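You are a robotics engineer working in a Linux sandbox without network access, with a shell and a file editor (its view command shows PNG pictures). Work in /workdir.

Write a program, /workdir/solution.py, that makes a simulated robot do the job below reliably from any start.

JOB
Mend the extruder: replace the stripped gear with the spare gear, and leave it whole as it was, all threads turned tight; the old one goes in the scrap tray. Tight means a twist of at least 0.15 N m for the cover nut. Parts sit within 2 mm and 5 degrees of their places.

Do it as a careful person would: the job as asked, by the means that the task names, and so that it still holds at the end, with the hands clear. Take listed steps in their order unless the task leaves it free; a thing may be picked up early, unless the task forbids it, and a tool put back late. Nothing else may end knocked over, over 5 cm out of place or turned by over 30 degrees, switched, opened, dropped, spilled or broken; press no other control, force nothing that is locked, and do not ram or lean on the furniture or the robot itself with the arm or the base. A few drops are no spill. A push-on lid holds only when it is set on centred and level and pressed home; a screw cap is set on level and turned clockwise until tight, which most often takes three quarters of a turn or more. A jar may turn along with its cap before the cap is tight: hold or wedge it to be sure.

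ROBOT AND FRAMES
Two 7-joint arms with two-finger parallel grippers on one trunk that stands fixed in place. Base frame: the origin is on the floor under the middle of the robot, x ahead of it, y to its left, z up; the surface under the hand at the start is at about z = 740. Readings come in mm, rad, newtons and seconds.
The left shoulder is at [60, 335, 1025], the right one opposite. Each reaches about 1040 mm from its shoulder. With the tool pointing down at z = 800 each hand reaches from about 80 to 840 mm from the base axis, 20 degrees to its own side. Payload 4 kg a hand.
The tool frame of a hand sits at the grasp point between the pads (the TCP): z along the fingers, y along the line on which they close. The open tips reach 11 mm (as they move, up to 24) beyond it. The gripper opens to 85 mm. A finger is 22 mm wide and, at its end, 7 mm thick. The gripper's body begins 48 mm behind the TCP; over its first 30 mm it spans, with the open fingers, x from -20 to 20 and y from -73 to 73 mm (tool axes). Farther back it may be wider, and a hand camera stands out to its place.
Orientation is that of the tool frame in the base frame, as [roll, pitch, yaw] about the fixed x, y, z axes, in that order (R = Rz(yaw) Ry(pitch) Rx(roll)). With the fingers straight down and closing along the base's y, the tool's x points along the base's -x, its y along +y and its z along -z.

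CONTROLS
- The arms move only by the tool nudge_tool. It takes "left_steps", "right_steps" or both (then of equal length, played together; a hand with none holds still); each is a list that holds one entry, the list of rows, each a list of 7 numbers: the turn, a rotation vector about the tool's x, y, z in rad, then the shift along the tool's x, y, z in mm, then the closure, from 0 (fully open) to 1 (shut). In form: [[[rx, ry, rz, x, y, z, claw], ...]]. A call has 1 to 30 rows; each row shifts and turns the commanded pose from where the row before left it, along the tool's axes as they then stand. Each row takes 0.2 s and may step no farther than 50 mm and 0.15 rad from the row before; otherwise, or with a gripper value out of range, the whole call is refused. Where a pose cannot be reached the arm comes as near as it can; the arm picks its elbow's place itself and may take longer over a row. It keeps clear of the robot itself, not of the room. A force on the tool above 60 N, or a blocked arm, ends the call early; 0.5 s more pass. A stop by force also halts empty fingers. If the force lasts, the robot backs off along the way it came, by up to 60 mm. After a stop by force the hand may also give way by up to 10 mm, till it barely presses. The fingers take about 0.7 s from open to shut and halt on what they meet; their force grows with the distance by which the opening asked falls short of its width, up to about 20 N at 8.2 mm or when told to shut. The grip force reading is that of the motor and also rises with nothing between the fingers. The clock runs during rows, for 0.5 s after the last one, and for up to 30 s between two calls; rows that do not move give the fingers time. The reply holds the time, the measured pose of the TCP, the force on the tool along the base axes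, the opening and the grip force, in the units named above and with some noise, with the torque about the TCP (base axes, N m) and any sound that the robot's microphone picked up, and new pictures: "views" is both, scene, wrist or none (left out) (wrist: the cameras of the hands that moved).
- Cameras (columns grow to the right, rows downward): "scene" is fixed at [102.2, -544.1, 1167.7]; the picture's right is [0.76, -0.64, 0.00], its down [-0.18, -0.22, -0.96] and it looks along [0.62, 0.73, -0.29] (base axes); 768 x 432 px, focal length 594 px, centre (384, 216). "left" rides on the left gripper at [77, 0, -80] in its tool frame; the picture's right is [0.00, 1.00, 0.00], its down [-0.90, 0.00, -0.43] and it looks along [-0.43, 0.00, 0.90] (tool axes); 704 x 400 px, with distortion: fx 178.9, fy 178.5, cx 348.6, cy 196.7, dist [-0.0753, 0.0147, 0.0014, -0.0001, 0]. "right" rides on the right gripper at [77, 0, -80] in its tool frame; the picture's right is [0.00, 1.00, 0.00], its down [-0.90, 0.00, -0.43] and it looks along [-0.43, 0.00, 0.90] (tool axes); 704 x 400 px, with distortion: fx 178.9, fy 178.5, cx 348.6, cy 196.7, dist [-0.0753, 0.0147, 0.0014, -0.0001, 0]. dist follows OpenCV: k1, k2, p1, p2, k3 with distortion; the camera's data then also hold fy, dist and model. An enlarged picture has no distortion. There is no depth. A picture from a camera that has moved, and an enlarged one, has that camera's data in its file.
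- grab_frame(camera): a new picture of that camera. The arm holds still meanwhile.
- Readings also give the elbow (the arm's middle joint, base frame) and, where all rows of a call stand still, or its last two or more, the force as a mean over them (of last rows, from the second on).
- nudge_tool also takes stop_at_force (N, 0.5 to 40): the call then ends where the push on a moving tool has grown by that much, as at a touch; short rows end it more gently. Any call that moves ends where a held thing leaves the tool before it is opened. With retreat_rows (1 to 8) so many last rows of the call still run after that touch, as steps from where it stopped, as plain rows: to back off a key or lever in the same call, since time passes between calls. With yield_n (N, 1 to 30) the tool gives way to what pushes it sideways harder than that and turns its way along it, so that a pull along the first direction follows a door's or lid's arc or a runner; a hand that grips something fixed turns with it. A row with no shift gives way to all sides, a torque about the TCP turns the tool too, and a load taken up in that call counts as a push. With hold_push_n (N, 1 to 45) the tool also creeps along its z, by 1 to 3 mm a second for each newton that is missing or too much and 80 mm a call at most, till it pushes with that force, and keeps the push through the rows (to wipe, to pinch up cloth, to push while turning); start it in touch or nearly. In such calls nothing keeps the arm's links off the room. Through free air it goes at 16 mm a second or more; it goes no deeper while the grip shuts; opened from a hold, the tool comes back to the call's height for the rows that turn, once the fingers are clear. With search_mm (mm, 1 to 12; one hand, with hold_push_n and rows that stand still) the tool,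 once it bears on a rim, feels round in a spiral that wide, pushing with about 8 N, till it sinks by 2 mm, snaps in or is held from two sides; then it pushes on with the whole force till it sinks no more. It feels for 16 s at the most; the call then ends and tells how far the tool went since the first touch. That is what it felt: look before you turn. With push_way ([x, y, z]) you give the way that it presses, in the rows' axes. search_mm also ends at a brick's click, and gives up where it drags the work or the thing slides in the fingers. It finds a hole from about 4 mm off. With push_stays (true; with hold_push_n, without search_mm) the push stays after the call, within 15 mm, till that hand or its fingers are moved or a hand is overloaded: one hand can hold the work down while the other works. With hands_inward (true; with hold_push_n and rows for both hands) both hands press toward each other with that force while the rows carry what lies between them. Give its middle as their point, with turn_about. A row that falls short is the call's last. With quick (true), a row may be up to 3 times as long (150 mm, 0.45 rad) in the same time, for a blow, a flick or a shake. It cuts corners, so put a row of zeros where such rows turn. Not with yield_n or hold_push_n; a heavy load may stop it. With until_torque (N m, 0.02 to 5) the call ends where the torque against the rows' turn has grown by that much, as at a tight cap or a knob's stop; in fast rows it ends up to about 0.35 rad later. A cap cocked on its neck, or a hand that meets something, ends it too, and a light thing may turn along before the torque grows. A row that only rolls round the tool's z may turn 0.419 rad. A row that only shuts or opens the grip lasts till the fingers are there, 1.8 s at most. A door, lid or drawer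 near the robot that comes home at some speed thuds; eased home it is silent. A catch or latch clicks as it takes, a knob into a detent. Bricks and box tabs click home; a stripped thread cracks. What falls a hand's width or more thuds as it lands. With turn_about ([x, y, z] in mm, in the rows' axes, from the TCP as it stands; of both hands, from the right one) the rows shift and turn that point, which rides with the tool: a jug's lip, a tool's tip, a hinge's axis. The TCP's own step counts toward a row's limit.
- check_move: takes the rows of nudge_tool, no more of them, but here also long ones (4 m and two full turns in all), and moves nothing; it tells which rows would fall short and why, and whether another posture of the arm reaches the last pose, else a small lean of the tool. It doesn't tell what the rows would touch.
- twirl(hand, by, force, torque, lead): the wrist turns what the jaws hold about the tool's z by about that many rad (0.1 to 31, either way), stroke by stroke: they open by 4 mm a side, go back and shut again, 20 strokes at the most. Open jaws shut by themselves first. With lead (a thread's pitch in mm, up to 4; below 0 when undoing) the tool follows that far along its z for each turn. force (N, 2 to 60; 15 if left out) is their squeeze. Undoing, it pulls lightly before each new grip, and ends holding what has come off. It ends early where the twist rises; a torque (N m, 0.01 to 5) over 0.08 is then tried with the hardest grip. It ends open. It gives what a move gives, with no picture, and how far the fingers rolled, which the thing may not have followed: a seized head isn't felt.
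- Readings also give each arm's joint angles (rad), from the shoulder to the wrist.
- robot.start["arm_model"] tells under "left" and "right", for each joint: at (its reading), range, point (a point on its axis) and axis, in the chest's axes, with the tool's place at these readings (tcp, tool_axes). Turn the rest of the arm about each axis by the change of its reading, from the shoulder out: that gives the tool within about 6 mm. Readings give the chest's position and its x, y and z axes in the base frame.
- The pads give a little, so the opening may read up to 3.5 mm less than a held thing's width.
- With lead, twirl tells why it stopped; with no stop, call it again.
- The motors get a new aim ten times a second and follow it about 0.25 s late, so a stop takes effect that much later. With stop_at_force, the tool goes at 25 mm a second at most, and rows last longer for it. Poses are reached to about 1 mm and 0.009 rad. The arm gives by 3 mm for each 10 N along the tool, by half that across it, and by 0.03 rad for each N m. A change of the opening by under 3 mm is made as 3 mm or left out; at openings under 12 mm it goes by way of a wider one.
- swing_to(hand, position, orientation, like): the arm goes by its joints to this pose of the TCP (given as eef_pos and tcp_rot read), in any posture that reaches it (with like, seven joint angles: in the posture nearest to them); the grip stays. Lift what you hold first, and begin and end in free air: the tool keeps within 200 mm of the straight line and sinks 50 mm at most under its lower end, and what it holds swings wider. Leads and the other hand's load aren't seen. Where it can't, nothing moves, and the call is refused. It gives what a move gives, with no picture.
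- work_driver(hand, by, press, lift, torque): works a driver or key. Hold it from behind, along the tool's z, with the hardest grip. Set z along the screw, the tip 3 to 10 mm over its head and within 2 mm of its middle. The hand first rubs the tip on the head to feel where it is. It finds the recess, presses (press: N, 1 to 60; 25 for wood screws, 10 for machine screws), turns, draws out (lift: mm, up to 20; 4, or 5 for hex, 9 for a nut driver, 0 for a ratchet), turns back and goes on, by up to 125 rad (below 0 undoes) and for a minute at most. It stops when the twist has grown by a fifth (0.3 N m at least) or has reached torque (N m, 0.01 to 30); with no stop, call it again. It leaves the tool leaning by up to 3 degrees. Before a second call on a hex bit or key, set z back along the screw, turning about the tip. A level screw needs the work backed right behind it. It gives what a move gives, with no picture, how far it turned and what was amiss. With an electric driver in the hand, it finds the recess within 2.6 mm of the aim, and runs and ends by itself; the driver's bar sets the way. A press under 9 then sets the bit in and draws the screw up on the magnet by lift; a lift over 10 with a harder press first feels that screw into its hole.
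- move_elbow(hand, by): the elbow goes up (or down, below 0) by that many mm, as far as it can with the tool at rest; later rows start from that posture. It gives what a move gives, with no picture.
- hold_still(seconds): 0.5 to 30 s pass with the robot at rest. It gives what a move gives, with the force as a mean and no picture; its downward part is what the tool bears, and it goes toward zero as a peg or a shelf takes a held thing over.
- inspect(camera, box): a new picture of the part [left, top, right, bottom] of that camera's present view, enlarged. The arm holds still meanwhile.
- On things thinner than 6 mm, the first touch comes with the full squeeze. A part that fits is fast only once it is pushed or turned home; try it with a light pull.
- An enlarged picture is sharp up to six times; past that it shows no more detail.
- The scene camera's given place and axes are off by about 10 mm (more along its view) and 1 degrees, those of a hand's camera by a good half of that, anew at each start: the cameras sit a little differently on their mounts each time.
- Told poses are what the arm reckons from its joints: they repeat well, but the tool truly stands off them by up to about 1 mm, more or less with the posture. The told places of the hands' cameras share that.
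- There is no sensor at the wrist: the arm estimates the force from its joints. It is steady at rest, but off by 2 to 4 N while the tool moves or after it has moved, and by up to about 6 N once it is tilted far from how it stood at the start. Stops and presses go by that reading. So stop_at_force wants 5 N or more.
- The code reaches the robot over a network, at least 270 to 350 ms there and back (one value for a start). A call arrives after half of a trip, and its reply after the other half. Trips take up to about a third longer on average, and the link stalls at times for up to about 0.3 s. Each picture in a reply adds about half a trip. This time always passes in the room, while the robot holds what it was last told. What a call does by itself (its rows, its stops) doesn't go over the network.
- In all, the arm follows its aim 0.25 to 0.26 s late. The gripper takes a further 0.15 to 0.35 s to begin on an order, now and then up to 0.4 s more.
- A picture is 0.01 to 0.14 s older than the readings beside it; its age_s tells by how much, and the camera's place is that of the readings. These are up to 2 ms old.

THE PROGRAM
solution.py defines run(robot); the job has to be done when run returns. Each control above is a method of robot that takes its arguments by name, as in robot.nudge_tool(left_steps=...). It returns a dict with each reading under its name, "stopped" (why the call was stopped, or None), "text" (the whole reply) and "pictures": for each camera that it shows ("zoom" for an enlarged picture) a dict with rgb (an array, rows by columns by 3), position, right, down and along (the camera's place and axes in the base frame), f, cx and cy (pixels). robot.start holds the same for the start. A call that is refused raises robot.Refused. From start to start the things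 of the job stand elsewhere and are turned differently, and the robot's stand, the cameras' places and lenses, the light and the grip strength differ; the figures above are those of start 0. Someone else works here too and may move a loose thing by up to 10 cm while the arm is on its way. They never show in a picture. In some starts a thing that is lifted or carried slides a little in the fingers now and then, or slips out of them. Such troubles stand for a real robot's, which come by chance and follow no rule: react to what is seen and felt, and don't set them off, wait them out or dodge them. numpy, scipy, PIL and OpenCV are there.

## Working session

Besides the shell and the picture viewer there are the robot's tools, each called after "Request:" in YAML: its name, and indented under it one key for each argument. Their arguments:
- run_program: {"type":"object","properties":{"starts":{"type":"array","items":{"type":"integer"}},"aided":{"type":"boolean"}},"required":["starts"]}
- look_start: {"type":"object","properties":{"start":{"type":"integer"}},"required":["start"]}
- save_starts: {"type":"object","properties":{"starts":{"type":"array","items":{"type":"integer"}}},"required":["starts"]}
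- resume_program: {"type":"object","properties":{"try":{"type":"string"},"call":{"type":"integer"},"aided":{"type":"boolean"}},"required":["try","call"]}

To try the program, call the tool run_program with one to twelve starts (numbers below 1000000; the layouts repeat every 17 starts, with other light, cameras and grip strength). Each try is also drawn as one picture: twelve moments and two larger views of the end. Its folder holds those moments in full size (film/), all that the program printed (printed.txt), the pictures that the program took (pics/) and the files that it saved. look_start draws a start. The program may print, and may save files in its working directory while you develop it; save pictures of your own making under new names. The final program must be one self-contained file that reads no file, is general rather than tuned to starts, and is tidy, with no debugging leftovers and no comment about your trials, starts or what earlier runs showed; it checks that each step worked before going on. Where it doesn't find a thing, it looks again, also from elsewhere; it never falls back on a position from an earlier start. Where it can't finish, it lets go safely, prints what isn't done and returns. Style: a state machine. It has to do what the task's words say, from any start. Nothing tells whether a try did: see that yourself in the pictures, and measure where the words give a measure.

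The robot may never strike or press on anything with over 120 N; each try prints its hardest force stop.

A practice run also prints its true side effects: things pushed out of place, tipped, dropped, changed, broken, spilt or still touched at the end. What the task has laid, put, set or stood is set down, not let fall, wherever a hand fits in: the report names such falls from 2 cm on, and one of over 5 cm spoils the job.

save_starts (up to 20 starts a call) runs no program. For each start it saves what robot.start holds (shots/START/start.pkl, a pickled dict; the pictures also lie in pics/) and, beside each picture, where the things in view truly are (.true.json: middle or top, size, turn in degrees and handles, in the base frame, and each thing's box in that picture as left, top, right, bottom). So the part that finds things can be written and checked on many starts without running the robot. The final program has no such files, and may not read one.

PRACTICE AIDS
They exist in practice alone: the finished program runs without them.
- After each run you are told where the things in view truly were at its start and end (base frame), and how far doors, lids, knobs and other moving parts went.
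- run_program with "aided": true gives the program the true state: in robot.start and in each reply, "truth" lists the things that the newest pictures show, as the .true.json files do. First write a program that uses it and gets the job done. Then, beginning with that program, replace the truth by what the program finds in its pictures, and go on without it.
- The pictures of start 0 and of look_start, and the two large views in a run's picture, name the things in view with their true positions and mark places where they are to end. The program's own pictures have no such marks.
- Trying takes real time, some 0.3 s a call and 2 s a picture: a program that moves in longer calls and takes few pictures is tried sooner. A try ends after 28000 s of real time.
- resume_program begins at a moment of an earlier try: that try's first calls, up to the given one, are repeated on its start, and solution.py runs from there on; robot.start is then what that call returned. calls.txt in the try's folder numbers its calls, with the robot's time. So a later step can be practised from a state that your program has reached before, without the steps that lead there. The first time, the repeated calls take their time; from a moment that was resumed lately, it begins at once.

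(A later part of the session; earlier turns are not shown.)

```bash
cd /workdir/dev; sed -n 900,1451p main.py
```

```text
            if part.fallen:
                options.append((*self.easiest(arm, part, self.fallen_grips(part)), arm))
                continue
            for way, tilt in product(part.ways, tilts or part.tilts):
                held = part.grip(way, tilt)
                cost, tool = self.best_tool(arm, part, part.pose, held)
                if tool is not None and goal is not None:
                    cost += min(50, self.best_tool(arm, part, goal, held)[0])
                options.append((cost, tool, arm))
        _, tool, arm = min(options, key=lambda option: option[0] + 0.2 * (option[2] is not self.active))
        if tool is None:
            raise Setback(f'no hand can get at the {part.name}')
        return arm, tool

    def parking_place(self, arm, part):
        """A pose on bare table for the part in the hand: near, and well away from all else."""
        points = self.plan.points(self.table_z + part.stand)
        room = self.plan.depth(self.plan.bare)
        for other in self.parts:
            if other is not part and not other.lost:
                room = np.minimum(room, norm(points[..., :2] - other.pose[:2, 3], axis=2) - other.radius)
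        beside = Z * (self.table_z + HEADROOM + 40 + WRIST) - arm.shoulder
        cost = (norm(points - arm.pose[:3, 3], axis=2) + 6 * np.maximum(0, part.radius + 55 + 40 * part.fallen - room)
                + 6 * np.maximum(0, norm(points * [1, 1, 0] + beside, axis=2) - REACH + 50))
        cost[room < part.radius + 15] = np.inf
        if np.isinf(cost.min()):
            raise Setback(f'there is no room for the {part.name}')
        return frame(points[np.unravel_index(cost.argmin(), cost.shape)], self.site[:3, :3])

    def righting_poses(self, arm, place):
        """Poses in which the fallen part in the hand may be let go; the more upright, the less they cost."""
        part, level = arm.load, level_tilt(arm.load.held)
        for yaw, tilt in product(np.arange(24) * pi / 12, np.clip(level, *TILTS) * np.array([1, 0.7, 0])):
            tool = pointing_down((0, 0, 0), yaw, tilt)
            lowest = min(part.bottom(tool @ part.held), apply(tool, hand_cloud(part.width))[:, 2].min() - 1)
            tool = frame([*(place - tool @ part.held)[:2, 3], self.table_z - lowest]) @ tool
            yield 8 * abs(level - tilt) + 6 * abs(arm.slant(tool)[0]), tool, tool @ part.held

    # -- seeing

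    def look(self, arm, point=None, radius=0, extruder=True):
        """A view that knows what the hand's load and the extruder hide; a wide one if no point is given."""
        view = arm.look(point, radius)
        if extruder and arm.site is not None and (point is None or point[2] < self.table_z + 55):
            view.screens.append((arm.site, EXTRUDER_BOXES))
        if arm.load:
            view.screens.append((view.tool @ arm.load.held, arm.load.boxes))
        return view

    def measure(self, arm, part, guess, slack, depth=1.0):
        """The pose of a part near a guess as the arm sees it from where it is, or None."""
        view = self.look(arm, guess[:3, 3], max(48, part.radius + slack + 8))
        if lean_of(guess) > 0.001:
            fit = fit_freely(view, part, guess, min(slack, 7), 3, 0.08)
            return fit.pose if fit.quality > 0.45 else None
        leeway = spans(slack, slack, depth, yaw=part.fit_yaw)
        fits = [fit_part([view], part, guess @ spin(way), leeway) for way in part.ways[:1 if part.seated else None]]
        fit = max(fits, key=lambda fit: fit.quality)
        return fit.pose if fit.quality > (0.45 if part.seated else 0.55) else None

    def look_at_home(self, arm, part):
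        """Tells whether a part is at or just over its home, and notes whether it sits there."""
        home = arm.site @ part.home
        view = self.look(arm, home[:3, 3], part.radius + 25)
        fit = max((fit_freely(view, part, raised(home, height), 3, 5, 0.06) for height in (2, 10, 18)),
                  key=lambda fit: fit.quality)
        if fit.quality < 0.5:
            return False
        part.pose, part.lost = fit.pose, False
        part.seated = (gap(fit.pose, home) < 2.5 and lean_of(fit.pose) < 0.1
                       and fit.pose[2, 3] < home[2, 3] + part.thread + 2.5)
        if part.seated:
            part.pose = raised(home, np.clip(fit.pose[2, 3] - home[2, 3], 0, part.thread))
        return True

    def lookouts(self, part):
        """Arms and poses from which to search for a part, beginning near where it last was."""
        if part.pose is not None:
            point = np.array([*part.pose[:2, 3], self.table_z])
            arm = self.nearest_arm(point)
            yield arm, self.viewpoint(arm, point + X * 30, 200)
            yield arm, self.viewpoint(arm, point, 230, 2.4)
        for shift, height, winding in (((-150, 110), 280, 0.3), ((70, 70), 220, 0.3), ((70, 60), 200, 4.7),
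                                       ((-200, 250), 280, 0.3), ((0, 260), 260, 0.3)):
            for arm in sorted(self.arms, key=lambda arm: arm is not self.active):
                point = self.site[:3, 3] + [shift[0], shift[1] * arm.side, 0]
                yield arm, self.viewpoint(arm, point, height, winding)

    def search(self, part):
        """Looks for a loose part, from more and more places."""
        for arm, tool in self.lookouts(part):
            self.travel(arm, tool)
            view = self.look(arm)
            self.plan.chart(view, self.table_z)
            found = self.spot(arm, view, part) if part.symmetry else self.spot_anyhow(arm, view, part)
            if found:
                return
        raise Setback(f'the {part.name} is nowhere to be seen')

    def spot(self, arm, view, part):
        """Takes a closer look wherever a wide view seems to show a part; tells whether it stands there."""
        for guess in self.plan.spots(view, part, self.table_z, part.stand):
            pose = self.measure(arm, part, guess, 12)
            if pose is not None:
                part.pose, part.lost = pose, False
                return True
        return False

    def spot_anyhow(self, arm, view, part):
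        """The same for a nut or gear that may lie in any attitude, and on top of something."""
        view.screens = view.screens[:1]
        eye = view.camera[:3, 3]
        twins = [other.pose[:3, 3] for other in self.parts if type(other) is type(part) and not other.lost]
        for guess in self.plan.spots(view, part, self.table_z, part.stand):
            sight = (eye - guess[:3, 3]) / norm(eye - guess[:3, 3])
            if all(norm(np.cross(twin - eye, sight)) > part.radius + 3 for twin in twins):
                if gap(arm.pose, view.tool) + abs(arm.pose[2, 3] - view.tool[2, 3]) > 5 or arm is not self.active:
                    self.travel(arm, view.tool)
                point = guess[:3, 3] + 45 * sight
                fits = fit_anyhow(self.look(arm, point, part.radius + 25, extruder=False), part, point, 65)
                fit = max(fits, key=lambda fit: fit.quality)
                if fit.quality > 0.4 and self.examine(part, apply(fit.pose, Z * part.waist)):
                    return True
        return False

    def close_views(self, part, point):
        """Views of a point from as many sides as the hand can get to."""
        arm = self.nearest_arm(point)
        for winding in (0.3, 1.9, 3.4, 4.8):
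            low = self.viewpoint(arm, point, 80, winding)
            for tool in (low, self.aloft(low)):
                hidden = screened((tool @ arm.mount)[:3, 3], [point + 10 * Z], self.site, EXTRUDER_BOXES)[0]
                if (not hidden or point[2] > self.table_z + 55) and self.crowding(tool, part, frame(point)) == 0:
                    self.travel(arm, tool)
                    yield self.look(arm, point, part.radius + 22)
                    break

    def examine(self, part, point):
        """Finds how a nut or gear lies: what fits one close view has to fit another, and clear the table."""
        views = list(islice(self.close_views(part, point), 2))
        options = []
        for first, second in permutations(views):
            for fit in fit_anyhow(first, part, point, 30):
                check = fit_freely(second, part, fit.pose, 5, 4, 0.07)
                sunk = max(0, self.table_z - 1.5 - part.bottom(check.pose))
                pose = check.pose if second is views[-1] else fit.pose
                options.append(((fit.quality + check.quality) / 2 - 0.03 * sunk, pose))
        quality, pose = max(options, key=lambda option: option[0], default=(0, None))
        if quality > 0.56:
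            part.pose, part.lost = pose, False
        return quality > 0.56

    def check_grip(self, arm):
        """Measures how the part sits between the pads."""
        part = arm.load
        view = arm.look((arm.pose @ part.held)[:3, 3], max(36, 0.8 * part.radius + 12))
        leeway = np.vstack([turned(spans(part.drift, 0.7, 0, 0.01, part.sway), inv(part.held)),
                            turned(spans(z=8), inv(view.tool @ part.held))])
        if part.fit_yaw:
            leeway = np.vstack([leeway, spans(yaw=part.fit_yaw if part.period < pi else 0.02)])
        fit = fit_part([view], part, view.tool @ part.held, leeway)
        if fit.quality < 0.4:
            raise Setback(f'the {part.name} has shifted in the fingers')
        part.held = inv(view.tool) @ fit.pose

    # -- handling

    def reach_for(self, part, goal=None, tilts=None):
        """Brings an open hand round a part, seeing on the way that it is still there."""
        arm, tool = self.choose_grip(part, goal, tilts)
        self.use(arm)
        self.rise(arm)
        arm.open(part.opening)
        self.travel(arm, self.aloft(raised(tool, 36)))
        for slack in (12, 4):
            pose = self.measure(arm, part, part.pose, slack)
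            if pose is None:
                part.lost = True
                raise Setback(f'the {part.name} is not where it was')
            turn = wrapped(yaw_of(pose) - yaw_of(part.pose)) if part.symmetry else 0.0
            tool = frame(pose[:3, 3], Z * turn) @ frame(-part.pose[:3, 3]) @ tool
            part.pose = pose
            if abs(turn) > 0.5:
                raise Setback(f'the {part.name} lies the other way round')
            if slack > 4:
                arm.move(raised(tool, 36))
        self.lower(arm, tool, 22)
        if arm.pose[2, 3] > tool[2, 3] + 2.5:
            part.lost = True
            raise Setback(f'the hand met something on its way to the {part.name}')
        return arm

    def lower(self, arm, tool, free, beyond=0.0):
        """Lowers the hand to a pose, lining up until the height at which it may first touch."""
        for height in (free + 4, free + 1.5):
            arm.move(raised(tool, height), step=8)
        if gap(arm.pose, tool) > 4:
            raise Setback(f'the {arm.name} arm falls short')
        if free > 10:
            arm.feel(raised(tool, 3))
        for _ in range(2):
            if not arm.feel(raised(tool, -beyond)) or arm.pose[2, 3] < tool[2, 3] + 1:
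                break

    def grasp(self, arm, part):
        """Shuts the fingers, which centre the part and square its axis with the pads."""
        held = inv(arm.pose) @ part.pose
        arm.shut()
        if abs(arm.reading('width') - part.width) > 3:
            arm.open(part.opening)
            part.lost = True
            raise Setback(f'the fingers did not close on the {part.name}')
        square = Rotation.align_vectors([held[:3, 2] * [1, 0, 1]], [held[:3, 2]])[0].as_matrix()
        arm.load, part.held = part, frame(held[:3, 3] * [1, 0, 1], square @ held[:3, :3])

    def lift(self, arm, part):
        """Draws the held part gently off what it stands on or in."""
        if part.seated:
            self.plan.chart(self.look(arm), self.table_z)
        part.seated = False
        if arm.feel(raised(arm.pose, 26 if gap(part.pose, self.site) < 60 else 6), force=14):
            arm.open(part.opening)
            part.lost = True
            raise Setback(f'the {part.name} does not come free')
        self.rise(arm)

    def take(self, part, goal=None):
        arm = self.reach_for(part, goal)
        self.grasp(arm, part)
        self.lift(arm, part)
        return arm

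    def hover(self, arm, goal, height):
        """Holds the part over a goal; gives that goal, turned as far as the part allows to suit the arm."""
        part = arm.load
        tool = self.best_tool(arm, part, goal, part.held)[1]
        if tool is None:
            raise Setback(f'the {part.name} cannot be put in place with this grip')
        self.travel(arm, raised(tool, height))
        return tool @ part.held

    def release(self, arm, pose):
        part = arm.load
        arm.open(part.opening)
        part.pose = pose
        arm.move(raised(arm.pose, 30), step=10)

    def set_down(self, arm, goal):
        """Feels its way down with the held part, which hangs just over a goal, and lets go."""
        tool = goal @ inv(arm.load.held)
        arm.feel(raised(tool, -4))
        if arm.pose[2, 3] > tool[2, 3] + 9:
            raise Setback(f'something is in the way of the {arm.load.name}')
        self.release(arm, goal)

    def park(self, arm):
        """Sets the held part down on the table; a fallen one is turned toward upright, and left to settle."""
        part = arm.load
        place = self.parking_place(arm, part)
        if not part.fallen:
            self.set_down(arm, self.hover(arm, place, 14))
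            return
        tool = self.easiest(arm, part, self.righting_poses(arm, place))[1]
        if tool is None:
            raise Setback(f'there is no room to turn the {part.name}')
        self.travel(arm, raised(tool, 14))
        self.set_down(arm, tool @ part.held)
        part.lost = True

    def insert(self, arm, depth):
        """Puts the held part onto its studs or into its seat, which it enters by a depth."""
        part = arm.load
        home = raised(arm.site @ part.home, part.thread)
        for _ in range(3):
            goal = self.hover(arm, home, depth + 12)
            self.check_grip(arm)
            tool = goal @ inv(part.held)
            self.lower(arm, tool, depth + 1, beyond=2)
            if arm.pose[2, 3] > tool[2, 3] + 1.5:
                down = [float(value) for value in -arm.pose[2, :3]]
                arm.play([np.zeros(6)] * 5, hold_push_n=8, search_mm=3, push_way=down)
            if arm.pose[2, 3] < tool[2, 3] + 1.5:
                self.release(arm, home)
                part.lost = not (self.look_at_home(arm, part) and part.seated)
                if part.lost:
                    raise Setback(f'the {part.name} does not sit right')
                return
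            arm.feel(raised(tool, depth + 12), force=14)
        raise Setback(f'the {part.name} does not go home')

    def let_go(self):
        """Sets down whatever a hand holds, and lifts the hands."""
        for arm in self.arms:
            with suppress(Setback):
                if arm.load:
                    self.park(arm)
            with suppress(Setback):
                if arm.load:
                    arm.load.lost = True
                    arm.feel(raised(arm.pose, self.table_z + 10 - arm.pose[2, 3]))
                    self.release(arm, arm.pose @ arm.load.held)
            with suppress(Setback):
                self.rise(arm)


class Job(Bench):
    """The state machine: each state is a method that returns the name of the next one."""
    interrupted = 'survey'

    def survey(self):
        """Calibrates both cameras, measures the extruder with each and maps the table."""
        self.active = None
        for arm in self.arms:
            self.stand_by(arm)
        for arm in self.arms:
            self.travel(arm, pointing_down((430, 130 * arm.side, self.table_z + 280), 0.2 * arm.side, 0.35))
            arm.calibrate()
            self.find_extruder(arm)
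            self.map_table(arm)
        if gap(*(arm.site @ self.old.home for arm in self.arms)) > 6:
            raise Setback('the two cameras disagree about the extruder')
        self.plan.find_backdrop(self.site[0, 3] + 70)
        for part in (*self.nuts, self.cover, self.old):
            part.pose, part.seated, part.lost = self.site @ part.home, True, False
        self.interrupted = 'unscrew'
        return 'recover'

    def find_extruder(self, arm):
        """Looks for two nuts that stand as far apart as the studs."""
        nut, pair = self.nuts[0], NutPair('extruder')
        arm.site = None
        for x, y, tilt in ((420, 100, -0.35), (470, 0, -0.35), (440, 250, -0.35), (380, 100, 0.1)):
            self.travel(arm, pointing_down((x, y * arm.side, self.table_z + 280), 0.2 * arm.side, tilt))
            spots = self.plan.spots(self.look(arm), nut, self.table_z, nut.home[2, 3])
            for first, second in combinations(spots, 2):
                if abs(gap(first, second) - np.ptp(STUDS)) < 9:
                    dx, dy = (second - first)[:2, 3]
                    pose = self.measure(arm, pair, (first + second) / 2 @ spin(np.arctan2(dy, dx)), 10, depth=10)
                    if pose is not None and self.measure_extruder(arm, pair, pose):
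                        return
        raise Setback('the extruder is nowhere to be seen')

    def measure_extruder(self, arm, pair, pose):
        """Two close views give the studs' places and height, and the side on which the gear sits."""
        views = []
        for winding in (1.5, 0.3):
            self.travel(arm, self.viewpoint(arm, pose[:3, 3], 65, winding))
            views.append(arm.look(pose[:3, 3], 30 + 25 * winding))
        fit = fit_part(views, pair, pose, spans(6, 6, 10, yaw=0.08))
        if fit.quality < 0.6:
            return False
        sites = [raised(fit.pose, -self.nuts[0].home[2, 3]) @ spin(way) for way in (0, pi)]
        self.site = arm.site = max(
            sites, key=lambda site: fit_part(views, self.cover, site @ self.cover.home, spans(1, 1, 1)).quality)
        self.table_z = self.site[2, 3]
        return True

    def map_table(self, arm):
        """Charts the table on an arm's side, and notes the spare gear and the tray if they show."""
        for shift, height in (((70, 70), 220), ((-130, 110), 280)):
            point = self.site[:3, 3] + [shift[0], shift[1] * arm.side, 0]
            self.travel(arm, self.viewpoint(arm, point, height))
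            view = self.look(arm)
            self.plan.chart(view, self.table_z)
            for part in (self.spare, self.tray):
                if part.lost:
                    self.spot(arm, view, part)

    def recover(self):
        """Finds what has slipped or been moved and makes it fit to be taken again."""
        for _ in range(TRIES):
            part = next((part for part in self.parts if part.lost), None)
            if part is None or self.interrupted == 'survey':
                return self.interrupted
            self.find_again(part)
            if not self.lies_well(part):
                self.park(self.take(part))
        raise Setback(f'the {part.name} does not stay upright')

    def find_again(self, part):
        part.seated = False
        if part.pose is not None and part.home is not None and gap(part.pose, self.site @ part.home) < 40:
            home = (self.site @ part.home)[:3, 3]
            arm = self.nearest_arm(home)
            self.travel(arm, self.aloft(self.viewpoint(arm, home, 55)))
            if self.look_at_home(arm, part):
                return
        self.search(part)

    def lies_well(self, part):
        """Tells whether a part that has been found may stay where it is."""
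        if part is self.tray or part.seated or part is self.old and self.in_tray(part):
            return True
        free = self.room(apply(part.pose, part.body), part) > 3 and part.bottom(part.pose) < self.table_z + 4
        if free and part.pose[2, 2] > np.cos(0.2):
            part.pose = upright(part.pose, self.table_z + part.stand)
        return not part.fallen and (free or isinstance(part, Gear))

    def in_tray(self, part):
        place = apply(inv(self.tray.pose), part.pose[:3, 3])
        return abs(place[:2]).max() < 30 and place[2] < 14

    def unscrew(self):
        """Takes the next nut off and sets it down on the table."""
        nut = next((nut for nut in self.nuts if nut.seated), None)
        if nut is None:
            return 'lift_cover'
        self.twirl_off(self.reach_for(nut, tilts=(0.0,)), nut)
        return 'unscrew'

    def twirl_off(self, arm, nut):
        if not any('come off' in arm.twirl(-31, lead=-PITCH, force=25)[1] for _ in range(5)):
            nut.lost = True
            raise Setback('a nut does not come off')
        arm.claw = 1.0
        arm.load, nut.held = nut, nut.grip(0.0, 0.0)
        self.lift(arm, nut)
        self.park(arm)

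    def lift_cover(self):
        if self.cover.seated:
            self.park(self.take(self.cover))
        return 'scrap_gear'

    def scrap_gear(self):
        """Takes the stripped gear out and stands it in the tray."""
        if self.in_tray(self.old):
            self.old.done = True
            return 'fit_gear'
        standing = frame(Z * (Tray.floor + self.old.stand))
        arm = self.reach_for(self.old, self.tray.pose @ standing)
        if self.old.seated:
            self.spare.home = self.old.home @ spin(yaw_of(self.old.pose) - yaw_of(self.site))
        self.grasp(arm, self.old)
        self.lift(arm, self.old)
        for _ in range(3):
            goal = self.hover(arm, self.tray.pose @ standing, 42)
            pose = self.measure(arm, self.tray, self.tray.pose, 15)
            if pose is not None:
                self.tray.pose, goal = pose, frame((pose @ standing)[:3, 3], goal[:3, :3])
                arm.move(raised(goal @ inv(self.old.held), 14), step=20)
                self.set_down(arm, goal)
                if self.measure(arm, self.old, upright(goal, goal[2, 3]), 6, depth=3) is None:
                    self.old.lost = True
                    raise Setback('the stripped gear does not stand in the tray')
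                return 'scrap_gear'
            self.search(self.tray)
        raise Setback('the tray could not be measured')

    def fit_gear(self):
        self.put_home(self.spare, 9)
        self.spare.done = True
        return 'fit_cover'

    def fit_cover(self):
        self.put_home(self.cover, 22)
        self.cover.done = True
        return 'screw_on'

    def put_home(self, part, depth):
        if not part.seated:
            self.insert(self.take(part, raised(self.site @ part.home, part.thread)), depth)

    def screw_on(self):
        """Puts the next nut on its stud and turns it tight."""
        nut = next((nut for nut in self.nuts if not nut.done), None)
        if nut is None:
            return 'withdraw'
        self.put_home(nut, 8)
        arm, tool = self.choose_grip(nut, tilts=(0.0,))
        if arm is not self.active or gap(arm.pose, tool) > 10 or arm.reading('width') < 30:
            self.use(arm)
            self.rise(arm)
            arm.open(nut.opening)
            self.travel(arm, raised(tool, 30))
        self.run_down(arm, nut)
        self.tighten(arm, nut)
        nut.done = True
        self.rise(arm)
        return 'screw_on'

    def see_nut(self, arm, nut):
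        """How far a nut on its stud stands over its seat, and where its ribs are."""
        home = arm.site @ nut.home
        view = arm.look(home[:3, 3] + Z * 3, 36)
        fit = fit_part([view], nut, raised(home, 3), spans(1.5, 1.5, 6))
        if fit.quality < 0.45:
            nut.lost = True
            raise Setback('the nut is not on its stud')
        height = fit.pose[2, 3] - home[2, 3]
        nut.pose = raised(home, np.clip(height, 0, THREAD))
        return height, rib_phase(view, fit.pose)

    def surround(self, arm, nut):
        """Centres the open hand on a nut on its stud."""
        for _ in range(2):
            arm.move(pointing_down(nut.pose[:3, 3] + Z * (nut.grip_z + PAD_DEPTH), yaw_of(arm.pose)), step=8)

    def run_down(self, arm, nut):
        """Turns a nut through the length of its thread; one that jams on the way is taken off again."""
        height = self.see_nut(arm, nut)[0]
        to_go = 2 * pi * np.clip(height + 2, 0, THREAD) / PITCH
        for _ in range(6):
            if to_go > 0.5:
                self.surround(arm, nut)
                to_go -= arm.twirl(min(to_go, 31), lead=PITCH, force=20, torque=0.2)[0]
                height = self.see_nut(arm, nut)[0]
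        if height > 2.8:
            self.surround(arm, nut)
            self.twirl_off(arm, nut)
            raise Setback('the nut does not run down its thread')

    def tighten(self, arm, nut):
        """Strokes with the hardest grip, until the pads have twice slipped and left the ribs where they were."""
        start, stroke = 2.4 + 0.9 * arm.side, 3.5 * RIB
        firm, ribs, slips = False, 0.0, 0
        for _ in range(20):
            arm.wind_to(start)
            self.surround(arm, nut)
            before, (height, ribs) = ribs, self.see_nut(arm, nut)
            slips = slips + 1 if firm and abs(wrapped(ribs - before)) < 1.2 else 0
            if slips >= 2 and height < 2:
                return
            arm.shut()
            arm.roll(stroke, pace=0.25)
            firm = arm.reading('gripper_force') > FIRM and abs(arm.reading('width') - nut.width) < 2
            arm.open(32)
        raise Setback('the nut does not get tight')

    def withdraw(self):
        self.stand_by(self.active)
        return 'done'

    def run(self, state='survey'):
        setbacks = Counter()
        while state != 'done' and setbacks[state] < TRIES:
            try:
                state, self.whim = getattr(self, state)(), 0.7 * setbacks[self.interrupted] * (state == 'recover')
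            except Setback as setback:
                print(f'{state}: {setback}')
                setbacks[state] += 1
                self.let_go()
                if state != 'recover':
                    self.interrupted, state = state, 'recover'
        jobs = {'scrap the stripped gear': [self.old], 'fit the spare gear': [self.spare],
                'refit the cover': [self.cover], 'tighten the nuts': self.nuts}
        left = [job for job, parts in jobs.items() if not all(part.done for part in parts)]
        print('Not done: ' + ', '.join(left) if left else 'The extruder is mended.')


def run(robot):
    Job(robot).run()
```

```bash
cd /workdir/dev; cat dbg.py; cat mk.sh; cat lg.sh; cat ov.py; cat t3.py; cat t4.py; cat ed.py; nproc; ls /workdir /workdir/runs 2>/dev/null | head -50
```

```text
# ------------------------------------------------------------------ debugging
import sys, time, pickle, traceback
np.set_printoptions(precision=1, suppress=True, linewidth=200)
_LOG = open('log.txt', 'w'); _N = [0]; _TRUTH = {}; _VIEWS = []
def log(*a):
    print(*a, file=_LOG, flush=True)
def pstr(p):
    return 'None' if p is None else '%s y%.1f l%.1f' % (p[:3, 3].round(1), np.degrees(yaw_of(p)), np.degrees(lean_of(p)))
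def _stack():
    f = sys._getframe(2); out = []
    while f:
        n = f.f_code.co_name
        if n == 'run': break
        if not n.startswith(('_', '<')) and n not in ('play', 'call', 'state', 'experiment'): out.append(n)
        f = f.f_back
    return '>'.join(out[::-1])
_call0 = Link.call
def _call(self, control, **k):
    _N[0] += 1
    r = _call0(self, control, **k)
    h = k.get('hand') or k.get('camera') or ('left' if 'left_steps' in k else 'right' if 'right_steps' in k else None)
    if control in ('inspect', 'grab_frame'):
        for t in r.get('truth') or []:
            if 'centre' in t and any(n in t['name'] for n in ('nut', 'gear', 'cover', 'tray')) and 'stand' not in t['name']:
                key = (t['name'], tuple(np.round(t['centre'], 0)), round(t['yaw']), round(t['tilt']))
                if key not in _TRUTH:
                    _TRUTH[key] = 1
                    log('      TRUTH', t['name'], t['centre'], 'yaw', t['yaw'], 'tilt', t['tilt'])
        self.truth = r.get('truth') or []
    elif h:
        opts = {a: b for a, b in k.items() if not a.endswith('steps') and a != 'hand'}
        log('%d t%.0f %s %s %s' % (_N[0], r['clock'], h[0], _stack(), opts or ''), r[h + '_eef_pos'], 'y%.2f' % wrapped(r[h + '_tcp_rot'][2] + pi), 'F', r[h + '_contact_force'], 'Tz', r[h + '_ft_torque'][2], 'w', r[h + '_width'], r[h + '_gripper_force'], r['stopped'] or '',
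            ' | '.join(l for l in r['text'].split('\n') if not l.startswith(('left_', 'right_', 'chest', 'clock')))[:260] if control == 'twirl' or 'search_mm' in k or 'sound' in r['text'] or 'heard' in r['text'] else '')
    return r
Link.call = _call
_look0 = Arm.look
def _look(self, *a, **k):
    v = _look0(self, *a, **k); v.n = _N[0]; v.truth = self.link.truth; v.hand = self.name
    _VIEWS.append(dict(n=v.n, tool=v.tool, mount=self.mount, width=v.width, f=v.focal, c=v.centre, hand=self.name, where=_stack(), truth=v.truth, site=self.site,
                       load=self.load and (self.load.name, self.load.held)))
    return v
Arm.look = _look
_fit0 = fit_part
def fit_part(views, part, guess, leeway):
    f = _fit0(views, part, guess, leeway); p = f.pose
    v = views[-1]; names = {'cover': 'extruder cover', 'extruder': 'extruder cover'}
    c = [t for t in v.truth if t['name'] == names.get(part.name, part.name) and 'centre' in t]
    err = ''
    if c:
        t = min(c, key=lambda t: norm(np.array(t['centre']) - p[:3, 3]))
        dz = {'cover nut': 2.5, 'scrap tray': 9, 'extruder': 14.5}.get(part.name, 0)
        err = 'err %s tyaw %.1f ttilt %.1f' % ((p[:3, 3] - t['centre'] - Z * dz).round(1), t['yaw'], t['tilt'])
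    log('   %d FIT %s %s q%.2f' % (v.n, _stack().split('>')[-1], part.name, f.quality), pstr(p), 'moved', (p[:3, 3] - guess[:3, 3]).round(1), err)
    for d in _VIEWS:
        if d['n'] == v.n: d.setdefault('fits', []).append((part.name, guess, leeway, p, f.quality))
    return f
_spots0 = Plan.spots
def _spots(self, view, part, *a):
    s = _spots0(self, view, part, *a); log('   %d SPOTS' % view.n, part.name, [p[:2, 3].round().astype(int).tolist() for p in s]); return s
Plan.spots = _spots
_init0 = Setback.__init__
def _init(self, m): log('!!! SETBACK', m); Exception.__init__(self, m)
Setback.__init__ = _init
CKPT = None
_SNAPS = {}
def _snap(job, name):
    plain = lambda o, skip=(): {k: v for k, v in o.__dict__.items() if k not in skip}
    ix = lambda p: None if p is None else job.parts.index(p)
    return pickle.dumps(dict(state=name, n=_N[0], site=job.site, table_z=job.table_z, active=job.active and job.active.name,
        bare=np.packbits(job.plan.bare), backdrop=np.uint8(job.plan.backdrop.clip(0, 255)), parts=[plain(p) for p in job.parts],
        arms=[dict(claw=a.claw, site=a.site, mount=a.mount, load=ix(a.load), lens={k: v for k, v in a.lens.items() if k != 'rgb'}) for a in job.arms]))
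def _restore(robot, snap):
    import types
    s = pickle.loads(snap); start = dict(robot.start)
    start['pictures'] = {n: dict(a['lens'], rgb=np.zeros((400, 704, 3), np.uint8)) for n, a in zip(('left', 'right'), s['arms'])}
    if 'left_eef_pos' not in start: start.update(robot.hold_still(seconds=0.5), pictures=start['pictures'])
    job = Job(types.SimpleNamespace(start=start)); job.link.robot = robot
    job.site, job.table_z = s['site'], s['table_z']
    job.plan.bare = np.unpackbits(s['bare'])[:job.plan.bare.size].reshape(job.plan.SHAPE) > 0; job.plan.backdrop = s['backdrop'].astype(float)
    for p, d in zip(job.parts, s['parts']): p.__dict__.update(d)
    for a, d in zip(job.arms, s['arms']):
        a.claw, a.site, a.mount, a.load = d['claw'], d['site'], d['mount'], None if d['load'] is None else job.parts[d['load']]
        if a.name == s['active']: job.active = a
    _N[0] = s['n']
    return job, s['state']
def _watch(job, name):
    fn = getattr(job, name)
    def state():
        _SNAPS[_N[0]] = _snap(job, name); log('=== STATE', name, 'after call', _N[0])
        return fn()
    setattr(job, name, state)
def experiment(job, state):
    job.run(state)
def run(robot):
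    t = time.process_time()
    if CKPT:
        import base64, zlib
        job, state = _restore(robot, zlib.decompress(base64.b64decode(CKPT)))
    else:
        job, state = Job(robot), 'survey'
    for name in ('survey', 'unscrew', 'lift_cover', 'scrap_gear', 'fit_gear', 'fit_cover', 'screw_on', 'check'):
        _watch(job, name)
    try:
        experiment(job, state)
    except Exception:
        log(traceback.format_exc()); print(traceback.format_exc()[-700:])
    _SNAPS[_N[0]] = _snap(job, 'end')
    pickle.dump(dict(views=_VIEWS, snaps=_SNAPS, bare=np.packbits(job.plan.bare), backdrop=np.uint8(job.plan.backdrop.clip(0, 255))), open('dbg.pkl', 'wb'))
    print('clock', job.link.readings['clock'], 'calls', _N[0], 'pics', len(_VIEWS), 'cpu %.0f' % (time.process_time() - t))
#!/bin/sh
# usage: mk.sh [experiment.py|-] [run call]
cd /workdir; cat dev/main.py dev/dbg.py > solution.py
[ -n "$1" ] && [ "$1" != "-" ] && cat dev/$1 >> solution.py
[ -n "$2" ] && python3 -c "
import pickle,base64,zlib
s=pickle.load(open('runs/$2/dbg.pkl','rb'))['snaps'][$3]
print('CKPT =',base64.b64encode(zlib.compress(s)))" >> solution.py
python3 -m py_compile solution.py; rm -rf __pycache__
#!/bin/sh
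# lg.sh run from to
awk -v a="$2" -v b="$3" '/^[0-9]+ /{n=$1} n>=a&&n<=b' /workdir/runs/$1/log.txt | grep -v ">look \|^[0-9]* t[0-9]* . .*look  " | sed -e 's/ the force on the tool changed by as much as was asked.*/ TOUCH/' -e 's/; the commanded pose.*//' -e "s/{'stop_at_force': \([0-9]*\)}/f\1/" -e 's/ Tz/ T/' -e 's/, /,/g' -e 's/^\([0-9]* t[0-9]* .\) \(state>\)\?[a-z_]*>/\1 /' | cut -c1-${4:-190}
import sys, pickle, cv2, numpy as np, glob
import main as m
from ds import mont
PARTS={'cover nut':m.Nut,'cover':m.Cover,'spare gear':m.SpareGear,'stripped gear':m.OldGear,'scrap tray':m.Tray,'extruder':m.NutPair}
def views(run):
    run='/workdir/runs/'+run; out={}
    D=pickle.load(open(run+'/dbg.pkl','rb'))['views']
    F=sorted(glob.glob(run+'/pics/*_zoom.png'),key=lambda f:int(f.split('/')[-1].split('_')[0]))
    for d,f in zip(D[::-1],F[::-1]): d['file']=f; out[d['n']]=d
    return out
def view(d):
    rgb=cv2.imread(d['file'])[...,::-1]
    return m.View(dict(rgb=rgb,f=d['f'],cx=d['c'][0],cy=d['c'][1]),d['tool'],d['mount'],d['width'])
def draw(im,v,part,pose,col=(255,0,255)):
    rows=part.outline(m.apply(m.inv(pose),v.camera[:3,3])); P=m.apply(pose,rows[:,:3])
    for p,s in zip(v.pixels(P),v.shows(P)):
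        cv2.circle(im,tuple(int(round(x*16)) for x in p),14,col if s else (0,120,255),-1,cv2.LINE_AA,4)
def pic(d,fits=True):
    v=view(d); im=np.ascontiguousarray(v.rgb.astype(np.uint8)); t=str(d['n'])
    if fits and d.get('fits'):
        name,g,l,p,q=max(d['fits'],key=lambda f:f[4]); draw(im,v,PARTS[name](name),p); t+=' q%.2f'%q
    cv2.putText(im,t,(5,22),0,.7,(0,255,0),2); return im
if __name__=='__main__':
    ims=[]; fits=True; scale=.9
    for a in sys.argv[1:]:
        if a=='raw': fits=False
        elif a.startswith('x'): scale=float(a[1:])
        elif 'start' in a: V=views(a)
        else: ims.append(pic(V[int(a)],fits))
    mont(ims,min(len(ims),2 if scale>.7 else 3),'m.png',scale)
import main as m, numpy as np, pickle, types
from main import *
def bench(run):
    D=pickle.load(open('/workdir/runs/'+run+'/dbg.pkl','rb'))
    st=pickle.load(open('/workdir/shots/0/start.pkl','rb'))
    b=m.Job(types.SimpleNamespace(start=st))
    b.plan.bare=np.unpackbits(D['bare'])[:380*520].reshape(380,520)>0; b.plan.backdrop=D['backdrop'].astype(float)
    b.site=[d['site'] for d in D['views'] if d['site'] is not None][-1]; b.table_z=b.site[2,3]
    for a in b.arms: a.site=b.site
    return b,D
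if __name__=='__main__':
  ims=[]
  for r in ('015_start0','015_start1','015_start4'):
    b,D=bench(r); b.cover.pose=b.site@b.cover.home
    arm,tool,held=b.choose_grip(b.cover); print(arm.name,tool[:3,3],yaw_of(tool),lean_of(tool),b.clearance(tool,b.cover))
    b.old.pose=b.site@b.old.home; b.cover.pose=None
    arm,tool,held=b.choose_grip(b.old); print(arm.name,tool[:3,3],yaw_of(tool),lean_of(tool),b.clearance(tool,b.old))
    ims.append(np.uint8(np.dstack([b.plan.backdrop,b.plan.bare*200,b.plan.bare*0])))
  from ds import mont; mont(ims,3,'m.png',.8)
from t3 import *
for r in ('016_start0','016_start1','016_start2','016_start3','016_start4','016_start6','016_start7','016_start8','016_start12','016_start16'):
    b,D=bench(r); T={t['name']:t for d in D['views'] for t in d['truth'] if 'centre' in t}
    for p in (b.cover,b.old): p.pose=b.site@p.home; p.seated=True
    b.spare.pose=frame(T['spare gear']['centre']); b.tray.pose=frame(np.array(T['scrap tray']['centre'])+Z*9,Z*np.radians(T['scrap tray']['yaw']))
    out=[]
    def show(part,goal=None):
        try: arm,tool,held=b.choose_grip(part,goal)
        except Setback as s: out.append(str(s)); return
        g='' if goal is None else '/%.1f'%b.best_tool(arm,part,goal,held)[0]
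        out.append('%s w%.1f l%.2f c%.1f%s'%(arm.name[0],arm.winding(tool),lean_of(tool),b.clearance(tool,part),g))
    show(b.cover); b.cover.pose=None
    show(b.old,b.tray.pose@frame(Z*5)); b.old.pose=None
    show(b.spare,b.site@b.spare.home)
    print(r,' | '.join(out))
class Ed:
    def __init__(s,path='main.py'): s.path=path; s.s=open(path).read()
    def sub(s,a,b):
        assert s.s.count(a)==1,(s.s.count(a),a)
        s.s=s.s.replace(a,b)
    def between(s,a,b,new):
        assert s.s.count(a)==1,(s.s.count(a),a)
        i=s.s.index(a); j=s.s.index(b,i+1)
        s.s=s.s[:i]+new+s.s[j:]
    def save(s): open(s.path,'w').write(s.s); compile(s.s,s.path,'exec')
2
/workdir:
dev
pics
runs
shots
solution.py
start0

/workdir/runs:
002_start0
003_start0
004_start0
005_start0
006_start0
007_start0
008_start0
009_start0
010_start0
011_start0
012_start0
013_start1
013_start10
013_start12
013_start13
013_start16
013_start2
013_start3
013_start4
013_start5
013_start6
013_start7
013_start8
014_start1
015_start0
015_start1
015_start4
016_start0
016_start1
016_start12
016_start16
016_start2
016_start3
016_start4
016_start6
016_start7
016_start8
017_start0
017_start3
017_start4
017_start7
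```

```bash
cd /workdir/dev; grep -h "twirl\|rolled" ../runs/017_start0/log.txt | cut -c1-520 | head -20; ls ../runs/017_start0; grep -n "twirl" ../runs/017_start0/calls.txt | head -5; grep -n "rolled" main_v1.py x*.py; grep -rh "keys\|fingers rolled" ../runs/00*/printed.txt | head -5 | cut -c1-700
```

```text
67 t163 r state>unscrew>twirl {'by': -31.0, 'lead': -0.8, 'force': 25} [630.3, -22.2, 858.3] y0.51 F [0.2, -0.3, -1.1] Tz -0.04 w 32.6 0.0  fingers rolled: -13.614 | strokes: 5
68 t233 r state>unscrew>twirl {'by': -31.0, 'lead': -0.8, 'force': 25} [631.3, -21.8, 859.9] y0.33 F [0.0, -0.6, -0.6] Tz -0.03 w 32.6 0.2  fingers rolled: -12.392 | strokes: 5
69 t300 r state>unscrew>twirl {'by': -31.0, 'lead': -0.8, 'force': 25} [631.8, -22.0, 866.6] y0.32 F [-0.2, 0.3, -1.4] Tz 0.05 w 21.8 19.9 it has come off its thread and is still held fingers rolled: -12.566 | strokes: 5 | stopped: it has come off its thread and is still held
91 t398 l state>unscrew>twirl {'by': -31.0, 'lead': -0.8, 'force': 25} [631.5, 68.5, 859.3] y-0.35 F [0.9, -1.6, 1.3] Tz 0.16 w 32.6 0.1  fingers rolled: -14.835 | strokes: 5
92 t468 l state>unscrew>twirl {'by': -31.0, 'lead': -0.8, 'force': 25} [630.6, 68.6, 861.2] y-0.52 F [0.9, -0.9, 1.1] Tz -0.02 w 32.6 0.1  fingers rolled: -12.392 | strokes: 5
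93 t536 l state>unscrew>twirl {'by': -31.0, 'lead': -0.8, 'force': 25} [630.6, 68.5, 868.1] y-0.51 F [1.7, 0.2, 0.4] Tz -0.01 w 21.8 20.0 it has come off its thread and is still held fingers rolled: -12.566 | strokes: 5 | stopped: it has come off its thread and is still held
235 t806 r state>screw_on>run_down>twirl {'by': 31.0, 'lead': 0.8, 'force': 20, 'torque': 0.2} [631.1, -21.8, 861.9] y0.69 F [-0.4, -0.7, -1.3] Tz 0.09 w 32.6 0.0  fingers rolled: 17.628 | strokes: 6
240 t882 r state>screw_on>run_down>twirl {'by': 20.990001148424582, 'lead': 0.8, 'force': 20, 'torque': 0.2} [631.2, -22.3, 858.1] y0.70 F [0.2, 0.3, -0.6] Tz 0.07 w 32.6 0.0  fingers rolled: 15.708 | strokes: 6
245 t924 r state>screw_on>run_down>twirl {'by': 5.51067057010021, 'lead': 0.8, 'force': 20, 'torque': 0.2} [631.4, -21.9, 857.2] y3.10 F [-0.8, 0.1, -1.7] Tz 0.14 w 32.6 0.1 the twist at the wrist rose to the torque asked for fingers rolled: 4.485 | strokes: 4 | stopped: the twist at the wrist rose to the torque asked for
308 t1098 l state>screw_on>run_down>twirl {'by': 31.0, 'lead': 0.8, 'force': 20, 'torque': 0.2} [631.5, 68.5, 859.4] y-0.53 F [1.2, -0.3, 0.2] Tz 0.06 w 32.6 0.1  fingers rolled: 16.755 | strokes: 6
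313 t1172 l state>screw_on>run_down>twirl {'by': 23.356928589308477, 'lead': 0.8, 'force': 20, 'torque': 0.2} [631.6, 68.6, 857.0] y-0.36 F [0.8, -1.0, 1.8] Tz 0.13 w 32.6 0.1  fingers rolled: 15.533 | strokes: 6
318 t1218 l state>screw_on>run_down>twirl {'by': 7.395803167651249, 'lead': 0.8, 'force': 20, 'torque': 0.2} [630.8, 68.8, 856.4] y0.55 F [0.5, -1.3, 1.1] Tz -0.02 w 32.6 0.0 the twist at the wrist rose to the torque asked for fingers rolled: 5.934 | strokes: 4 | stopped: the twist at the wrist rose to the torque asked for
calls.txt
dbg.pkl
film
film.png
log.txt
pics
printed.txt
solution.py
67:67 162.8 s twirl
68:68 232.9 s twirl
69:69 300.2 s twirl
91:91 398.2 s twirl
92:92 467.9 s twirl
main_v1.py:619:        """Turns a nut; tells how far the fingers rolled and why they stopped."""
   |fingers rolled: -13.09
   |strokes: 5 ['stopped', 'text', 'fingers rolled', 'strokes', 'truth', 'pictures']
   |fingers rolled: -12.392
   |strokes: 5 ['stopped', 'text', 'fingers rolled', 'strokes', 'truth', 'pictures']
   |fingers rolled: -12.566
```

```bash
cd /workdir/dev; cat t5.py; cat t6.py; cat drops.py; cat x2.py; ls ../runs | tail -30
```

```text
import main as m, numpy as np, cv2
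from main import *
from ov import views, view
nut=Nut('n')
def ribs(v,pose):
    eye=apply(inv(pose),v.camera[:3,3]); back=np.arctan2(-eye[1],-eye[0])
    ang=back+np.linspace(-1.2,1.2,97); rad=np.linspace(10,12.4,25)
    pts=np.dstack([np.outer(rad,np.cos(ang)),np.outer(rad,np.sin(ang)),np.full((25,97),4.5)])
    im=sample(cv2.GaussianBlur(v.rgb@np.float32(nut.tint),(0,0),0.8),v.pixels(apply(pose,pts)))
    sl=(im[:-1]-im[1:]).clip(0)**3
    r=(sl*(rad[:-1,None]+.05)).sum(0)/(sl.sum(0)+1e-6)
    A=np.column_stack([np.cos(12*ang),np.sin(12*ang),np.ones(97),np.cos(ang),np.sin(ang),np.cos(2*ang),np.sin(2*ang)])
    c=np.linalg.lstsq(A,r,rcond=None)[0]
    return complex(c[0],c[1]),np.std(r-A@c)
for run in ('017_start0','017_start3','017_start7'):
    V=views(run)
    for n in sorted(V):
        d=V[n]
        if 'nut_height' not in d['where']: continue
        v=view(d); name,g,l,p,q=d['fits'][0]
        f=fit_part([v],nut,g,spans(1.5,1.5,6)); p2=f.pose
        t=min((t for t in d['truth'] if t['name']=='cover nut'),key=lambda t:norm(np.array(t['centre'])-p[:3,3]))
        c,s=ribs(v,p2)
        print(run,n,'q %.2f %.2f'%(q,f.quality),'err',(p[:3,3]-t['centre']-Z*2.5).round(1),(p2[:3,3]-t['centre']-Z*2.5).round(1),'amp %.3f res %.3f'%(abs(c),s),'phase err %.1f'%((np.degrees(np.angle(c)/12+yaw_of(p2))-t['yaw']+15)%30-15))
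import main as m, numpy as np, time, sys, cv2
from main import *
from drops import load
from ov import view, draw, PARTS
from ds import mont
D=load(); ims=[]
sel=[int(a) for a in sys.argv[1:]] or range(1,len(D))
for i in sel:
    d=D[i]
    if d['name']=='cover': continue
    part=PARTS[d['name']](d['name']); out=''; V=[]; C=[]
    for dv in d['views']:
        v=view(dv); v.screens.append((dv['site'],EXTRUDER_BOXES)) if d['t']['centre'][2]<800 else 0
        ts=[t for t in dv['truth'] if t['name']==d['name'] and 'centre' in t] or [d['t']]
        t=min(ts,key=lambda t:norm(np.array(t['centre'])-d['t']['centre'])); C.append(np.array(t['centre'])); V.append(v)
    def show(P,c):
        tl=np.degrees(np.arccos(P[2,2])); err=apply(P,Z*(-2.5 if 'nut' in d['name'] else 0))-c
        return 'tilt%4.0f e%5.1f z%5.1f%s'%(tl,norm(err),err[2],'*' if abs(tl-t['tilt'])>6 or norm(err)>3 else ' ')
    t0=time.process_time()
    eye=V[0].camera[:3,3]; p=C[0]+np.random.default_rng(i).uniform(-5,5,3); tz=dv['site'][2,3]; p=eye+(p-eye)*(tz+part.stand+35-eye[2])/(p[2]-eye[2])
    f=max(fit_anyhow(V[0],part,p,60),key=lambda f:f.quality); p=apply(f.pose,Z*part.waist); out+='far q%.2f e%4.1f'%(f.quality,norm(p-C[0]))
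    R=[]; bot=lambda P:apply(P,part.body)[:,2].min()-tz
    for a,b in ((1,2),(2,1)):
        for f in fit_anyhow(V[a],part,p,25):
            g=fit_freely(V[b],part,f.pose,5,4,.07); F={a:f,b:g}
            pen=0.03*max(0,-1.5-bot(g.pose))
            R.append(((f.quality+g.quality)/2-pen,g.pose,[F[1],F[2]],b))
    R.sort(key=lambda r:-r[0]); P=R[0][1]; alt=max([r[0] for r in R if r[1][:3,2]@P[:3,2]<.95]+[0])
    out+=' | q%.2f/%.2f '%(R[0][0],alt)+show(P,C[R[0][3]])+' bottom %.1f'%bot(P)
    for v,x in zip(V[1:],R[0][2]): im=np.ascontiguousarray(v.rgb.astype(np.uint8)); draw(im,v,part,x.pose); ims.append(im[:,152:552].copy())
    print('%2d %-5s %3d'%(i,d['name'][:5],d['t']['tilt']),out,'%.1fs'%(time.process_time()-t0),flush=True)
if len(ims)<=24: mont(ims,4,'m.png',.9)
import main as m, numpy as np, pickle, glob, re, ast
from ov import views, view
def load():
    out=[]
    for f in sorted(glob.glob('/workdir/runs/020_*/log.txt')):
        run=f.split('/')[-2]; V=views(run); n=0
        for l in open(f):
            g=re.match(r'\s*(\d+) ',l)
            if g: n=int(g.group(1))
            if l.startswith('DROP '): n0=n
            if l.startswith('DROPPED'):
                t=ast.literal_eval(l[l.index('{'):]); ns=[k for k in sorted(V) if n0<=k<=n+1]
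                out.append(dict(run=run,name=l[8:l.index('{')-1],t=t,views=[V[k] for k in ns]))
    return out
if __name__=='__main__':
    for i,d in enumerate(load()): print(i,d['run'][4:],d['name'],d['t']['centre'],d['t']['tilt'],[v['n'] for v in d['views']])
def experiment(job, state):
    rnd = np.random.default_rng(int(abs(job.link.readings['left_eef_pos'][0] * 1000 + job.link.readings['right_eef_pos'][1] * 10)))
    job.survey()
    names = {'cover': 'extruder cover'}
    def drop(arm, part, forced):
        goal = job.parking_place(arm, part)
        if forced:
            tilt = rnd.uniform(0.7, 1.45)
            over = pointing_down((470, 60 * arm.side + rnd.uniform(-60, 60), job.table_z + 190), -1.2 * arm.side + 3.14 * arm.side, tilt)
            over = pointing_down(goal[:3, 3] * [1, 1, 0] + [-20, 0, job.table_z + 150], 2.2 * arm.side, 0)
            job.travel(arm, over); over = over @ frame(turn=Y * tilt); arm.move(over)
            arm.move(raised(over, -rnd.uniform(0, 60)))
            arm.open(part.opening + 10); arm.move(raised(arm.pose, 60)); arm.move(arm.pose @ frame(turn=-Y * tilt))
            how = 'forced %.2f' % tilt
        else:
            tool = job.best_tool(arm, part, goal if part is not job.spare else job.site @ part.home, part.held)[1]
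            if tool is None: tool = frame(X * -100) @ arm.pose
            over = job.aloft(tool, part, part.held)
            arm.wind_to(arm.winding(over), slack=1.5)
            rows = [[*map(float, r), 1.0] for r in arm.rows_to(over, 35)]
            rows = [[0.0] * 6 + [1.0]] * 4 + rows + [[0.0] * 6 + [1.0]] * 2
            k = int(rnd.integers(0, len(rows) - 4))
            arm.claw = float(np.clip((85.2 - part.width - 4) / 85.5, 0, 1)); arm.load = None
            for r in rows[k:]: r[6] = arm.claw
            job.link.call('nudge_tool', **{f'{arm.name}_steps': [rows[:30]]})
            how = 'natural %d/%d' % (k, len(rows))
        arm.open(part.opening); at = arm.pose[:3, 3] * [1, 1, 0] + Z * job.table_z
        part.pose = None
        others = [p.pose[:3, 3] for p in job.nuts if p is not part and p.pose is not None and part in job.nuts]
        def where(view):
            c = [t for t in view.truth if t['name'] == names.get(part.name, part.name) and 'centre' in t and all(norm(np.array(t['centre']) - o) > 8 for o in others)]
            return c[0] if c else None
        t = None
        for point, height, winding in ((at + X * 30, 200, .3), (job.site[:3, 3] + X * 70, 220, .3), (job.site[:3, 3] - X * 130, 280, .3)):
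            job.travel(arm, job.viewpoint(arm, point, height, winding)); t = where(job.look(arm))
            if t: break
        log('DROP', part.name, how, 'from', at.round(), t); print(part.name, how, t and (t['centre'], t['tilt']))
        if not t: return
        p = np.array(t['centre']); part.pose = frame(p)
        job.look(arm, p + rnd.uniform(-6, 6, 3), max(48, part.radius + 20))
        a = job.nearest_arm(p)
        for winding in (0.3, 2.0):
            job.travel(a, job.viewpoint(a, p, 80, winding)); t = where(job.look(a, p + rnd.uniform(-3, 3, 3), max(40, part.radius + 16))) or t
            p = np.array(t['centre'])
        part.pose = frame(p); log('DROPPED', part.name, t)
    for part in (*job.nuts, job.cover, job.old, job.spare):
        try:
            if part in job.nuts:
                arm = job.reach_for(part, tilts=(0.0,))
                for _ in range(5):
                    stopped = arm.twirl(-31, lead=-PITCH, force=25)
                    if stopped and 'come off' in stopped: break
                arm.claw = 1.0; arm.load, part.held = part, part.grip(0.0, 0.0); job.lift(arm, part)
            else:
                arm = job.take(part)
            drop(arm, part, part is not job.cover and rnd.random() < 0.5)
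        except Setback as s:
            print(part.name, 'setback', s); job.let_go()
015_start4
016_start0
016_start1
016_start12
016_start16
016_start2
016_start3
016_start4
016_start6
016_start7
016_start8
017_start0
017_start3
017_start4
017_start7
017_start8
018_start3
019_start3
020_start0
020_start10
020_start11
020_start13
020_start14
020_start15
020_start2
020_start3
020_start5
020_start6
020_start7
020_start9
```

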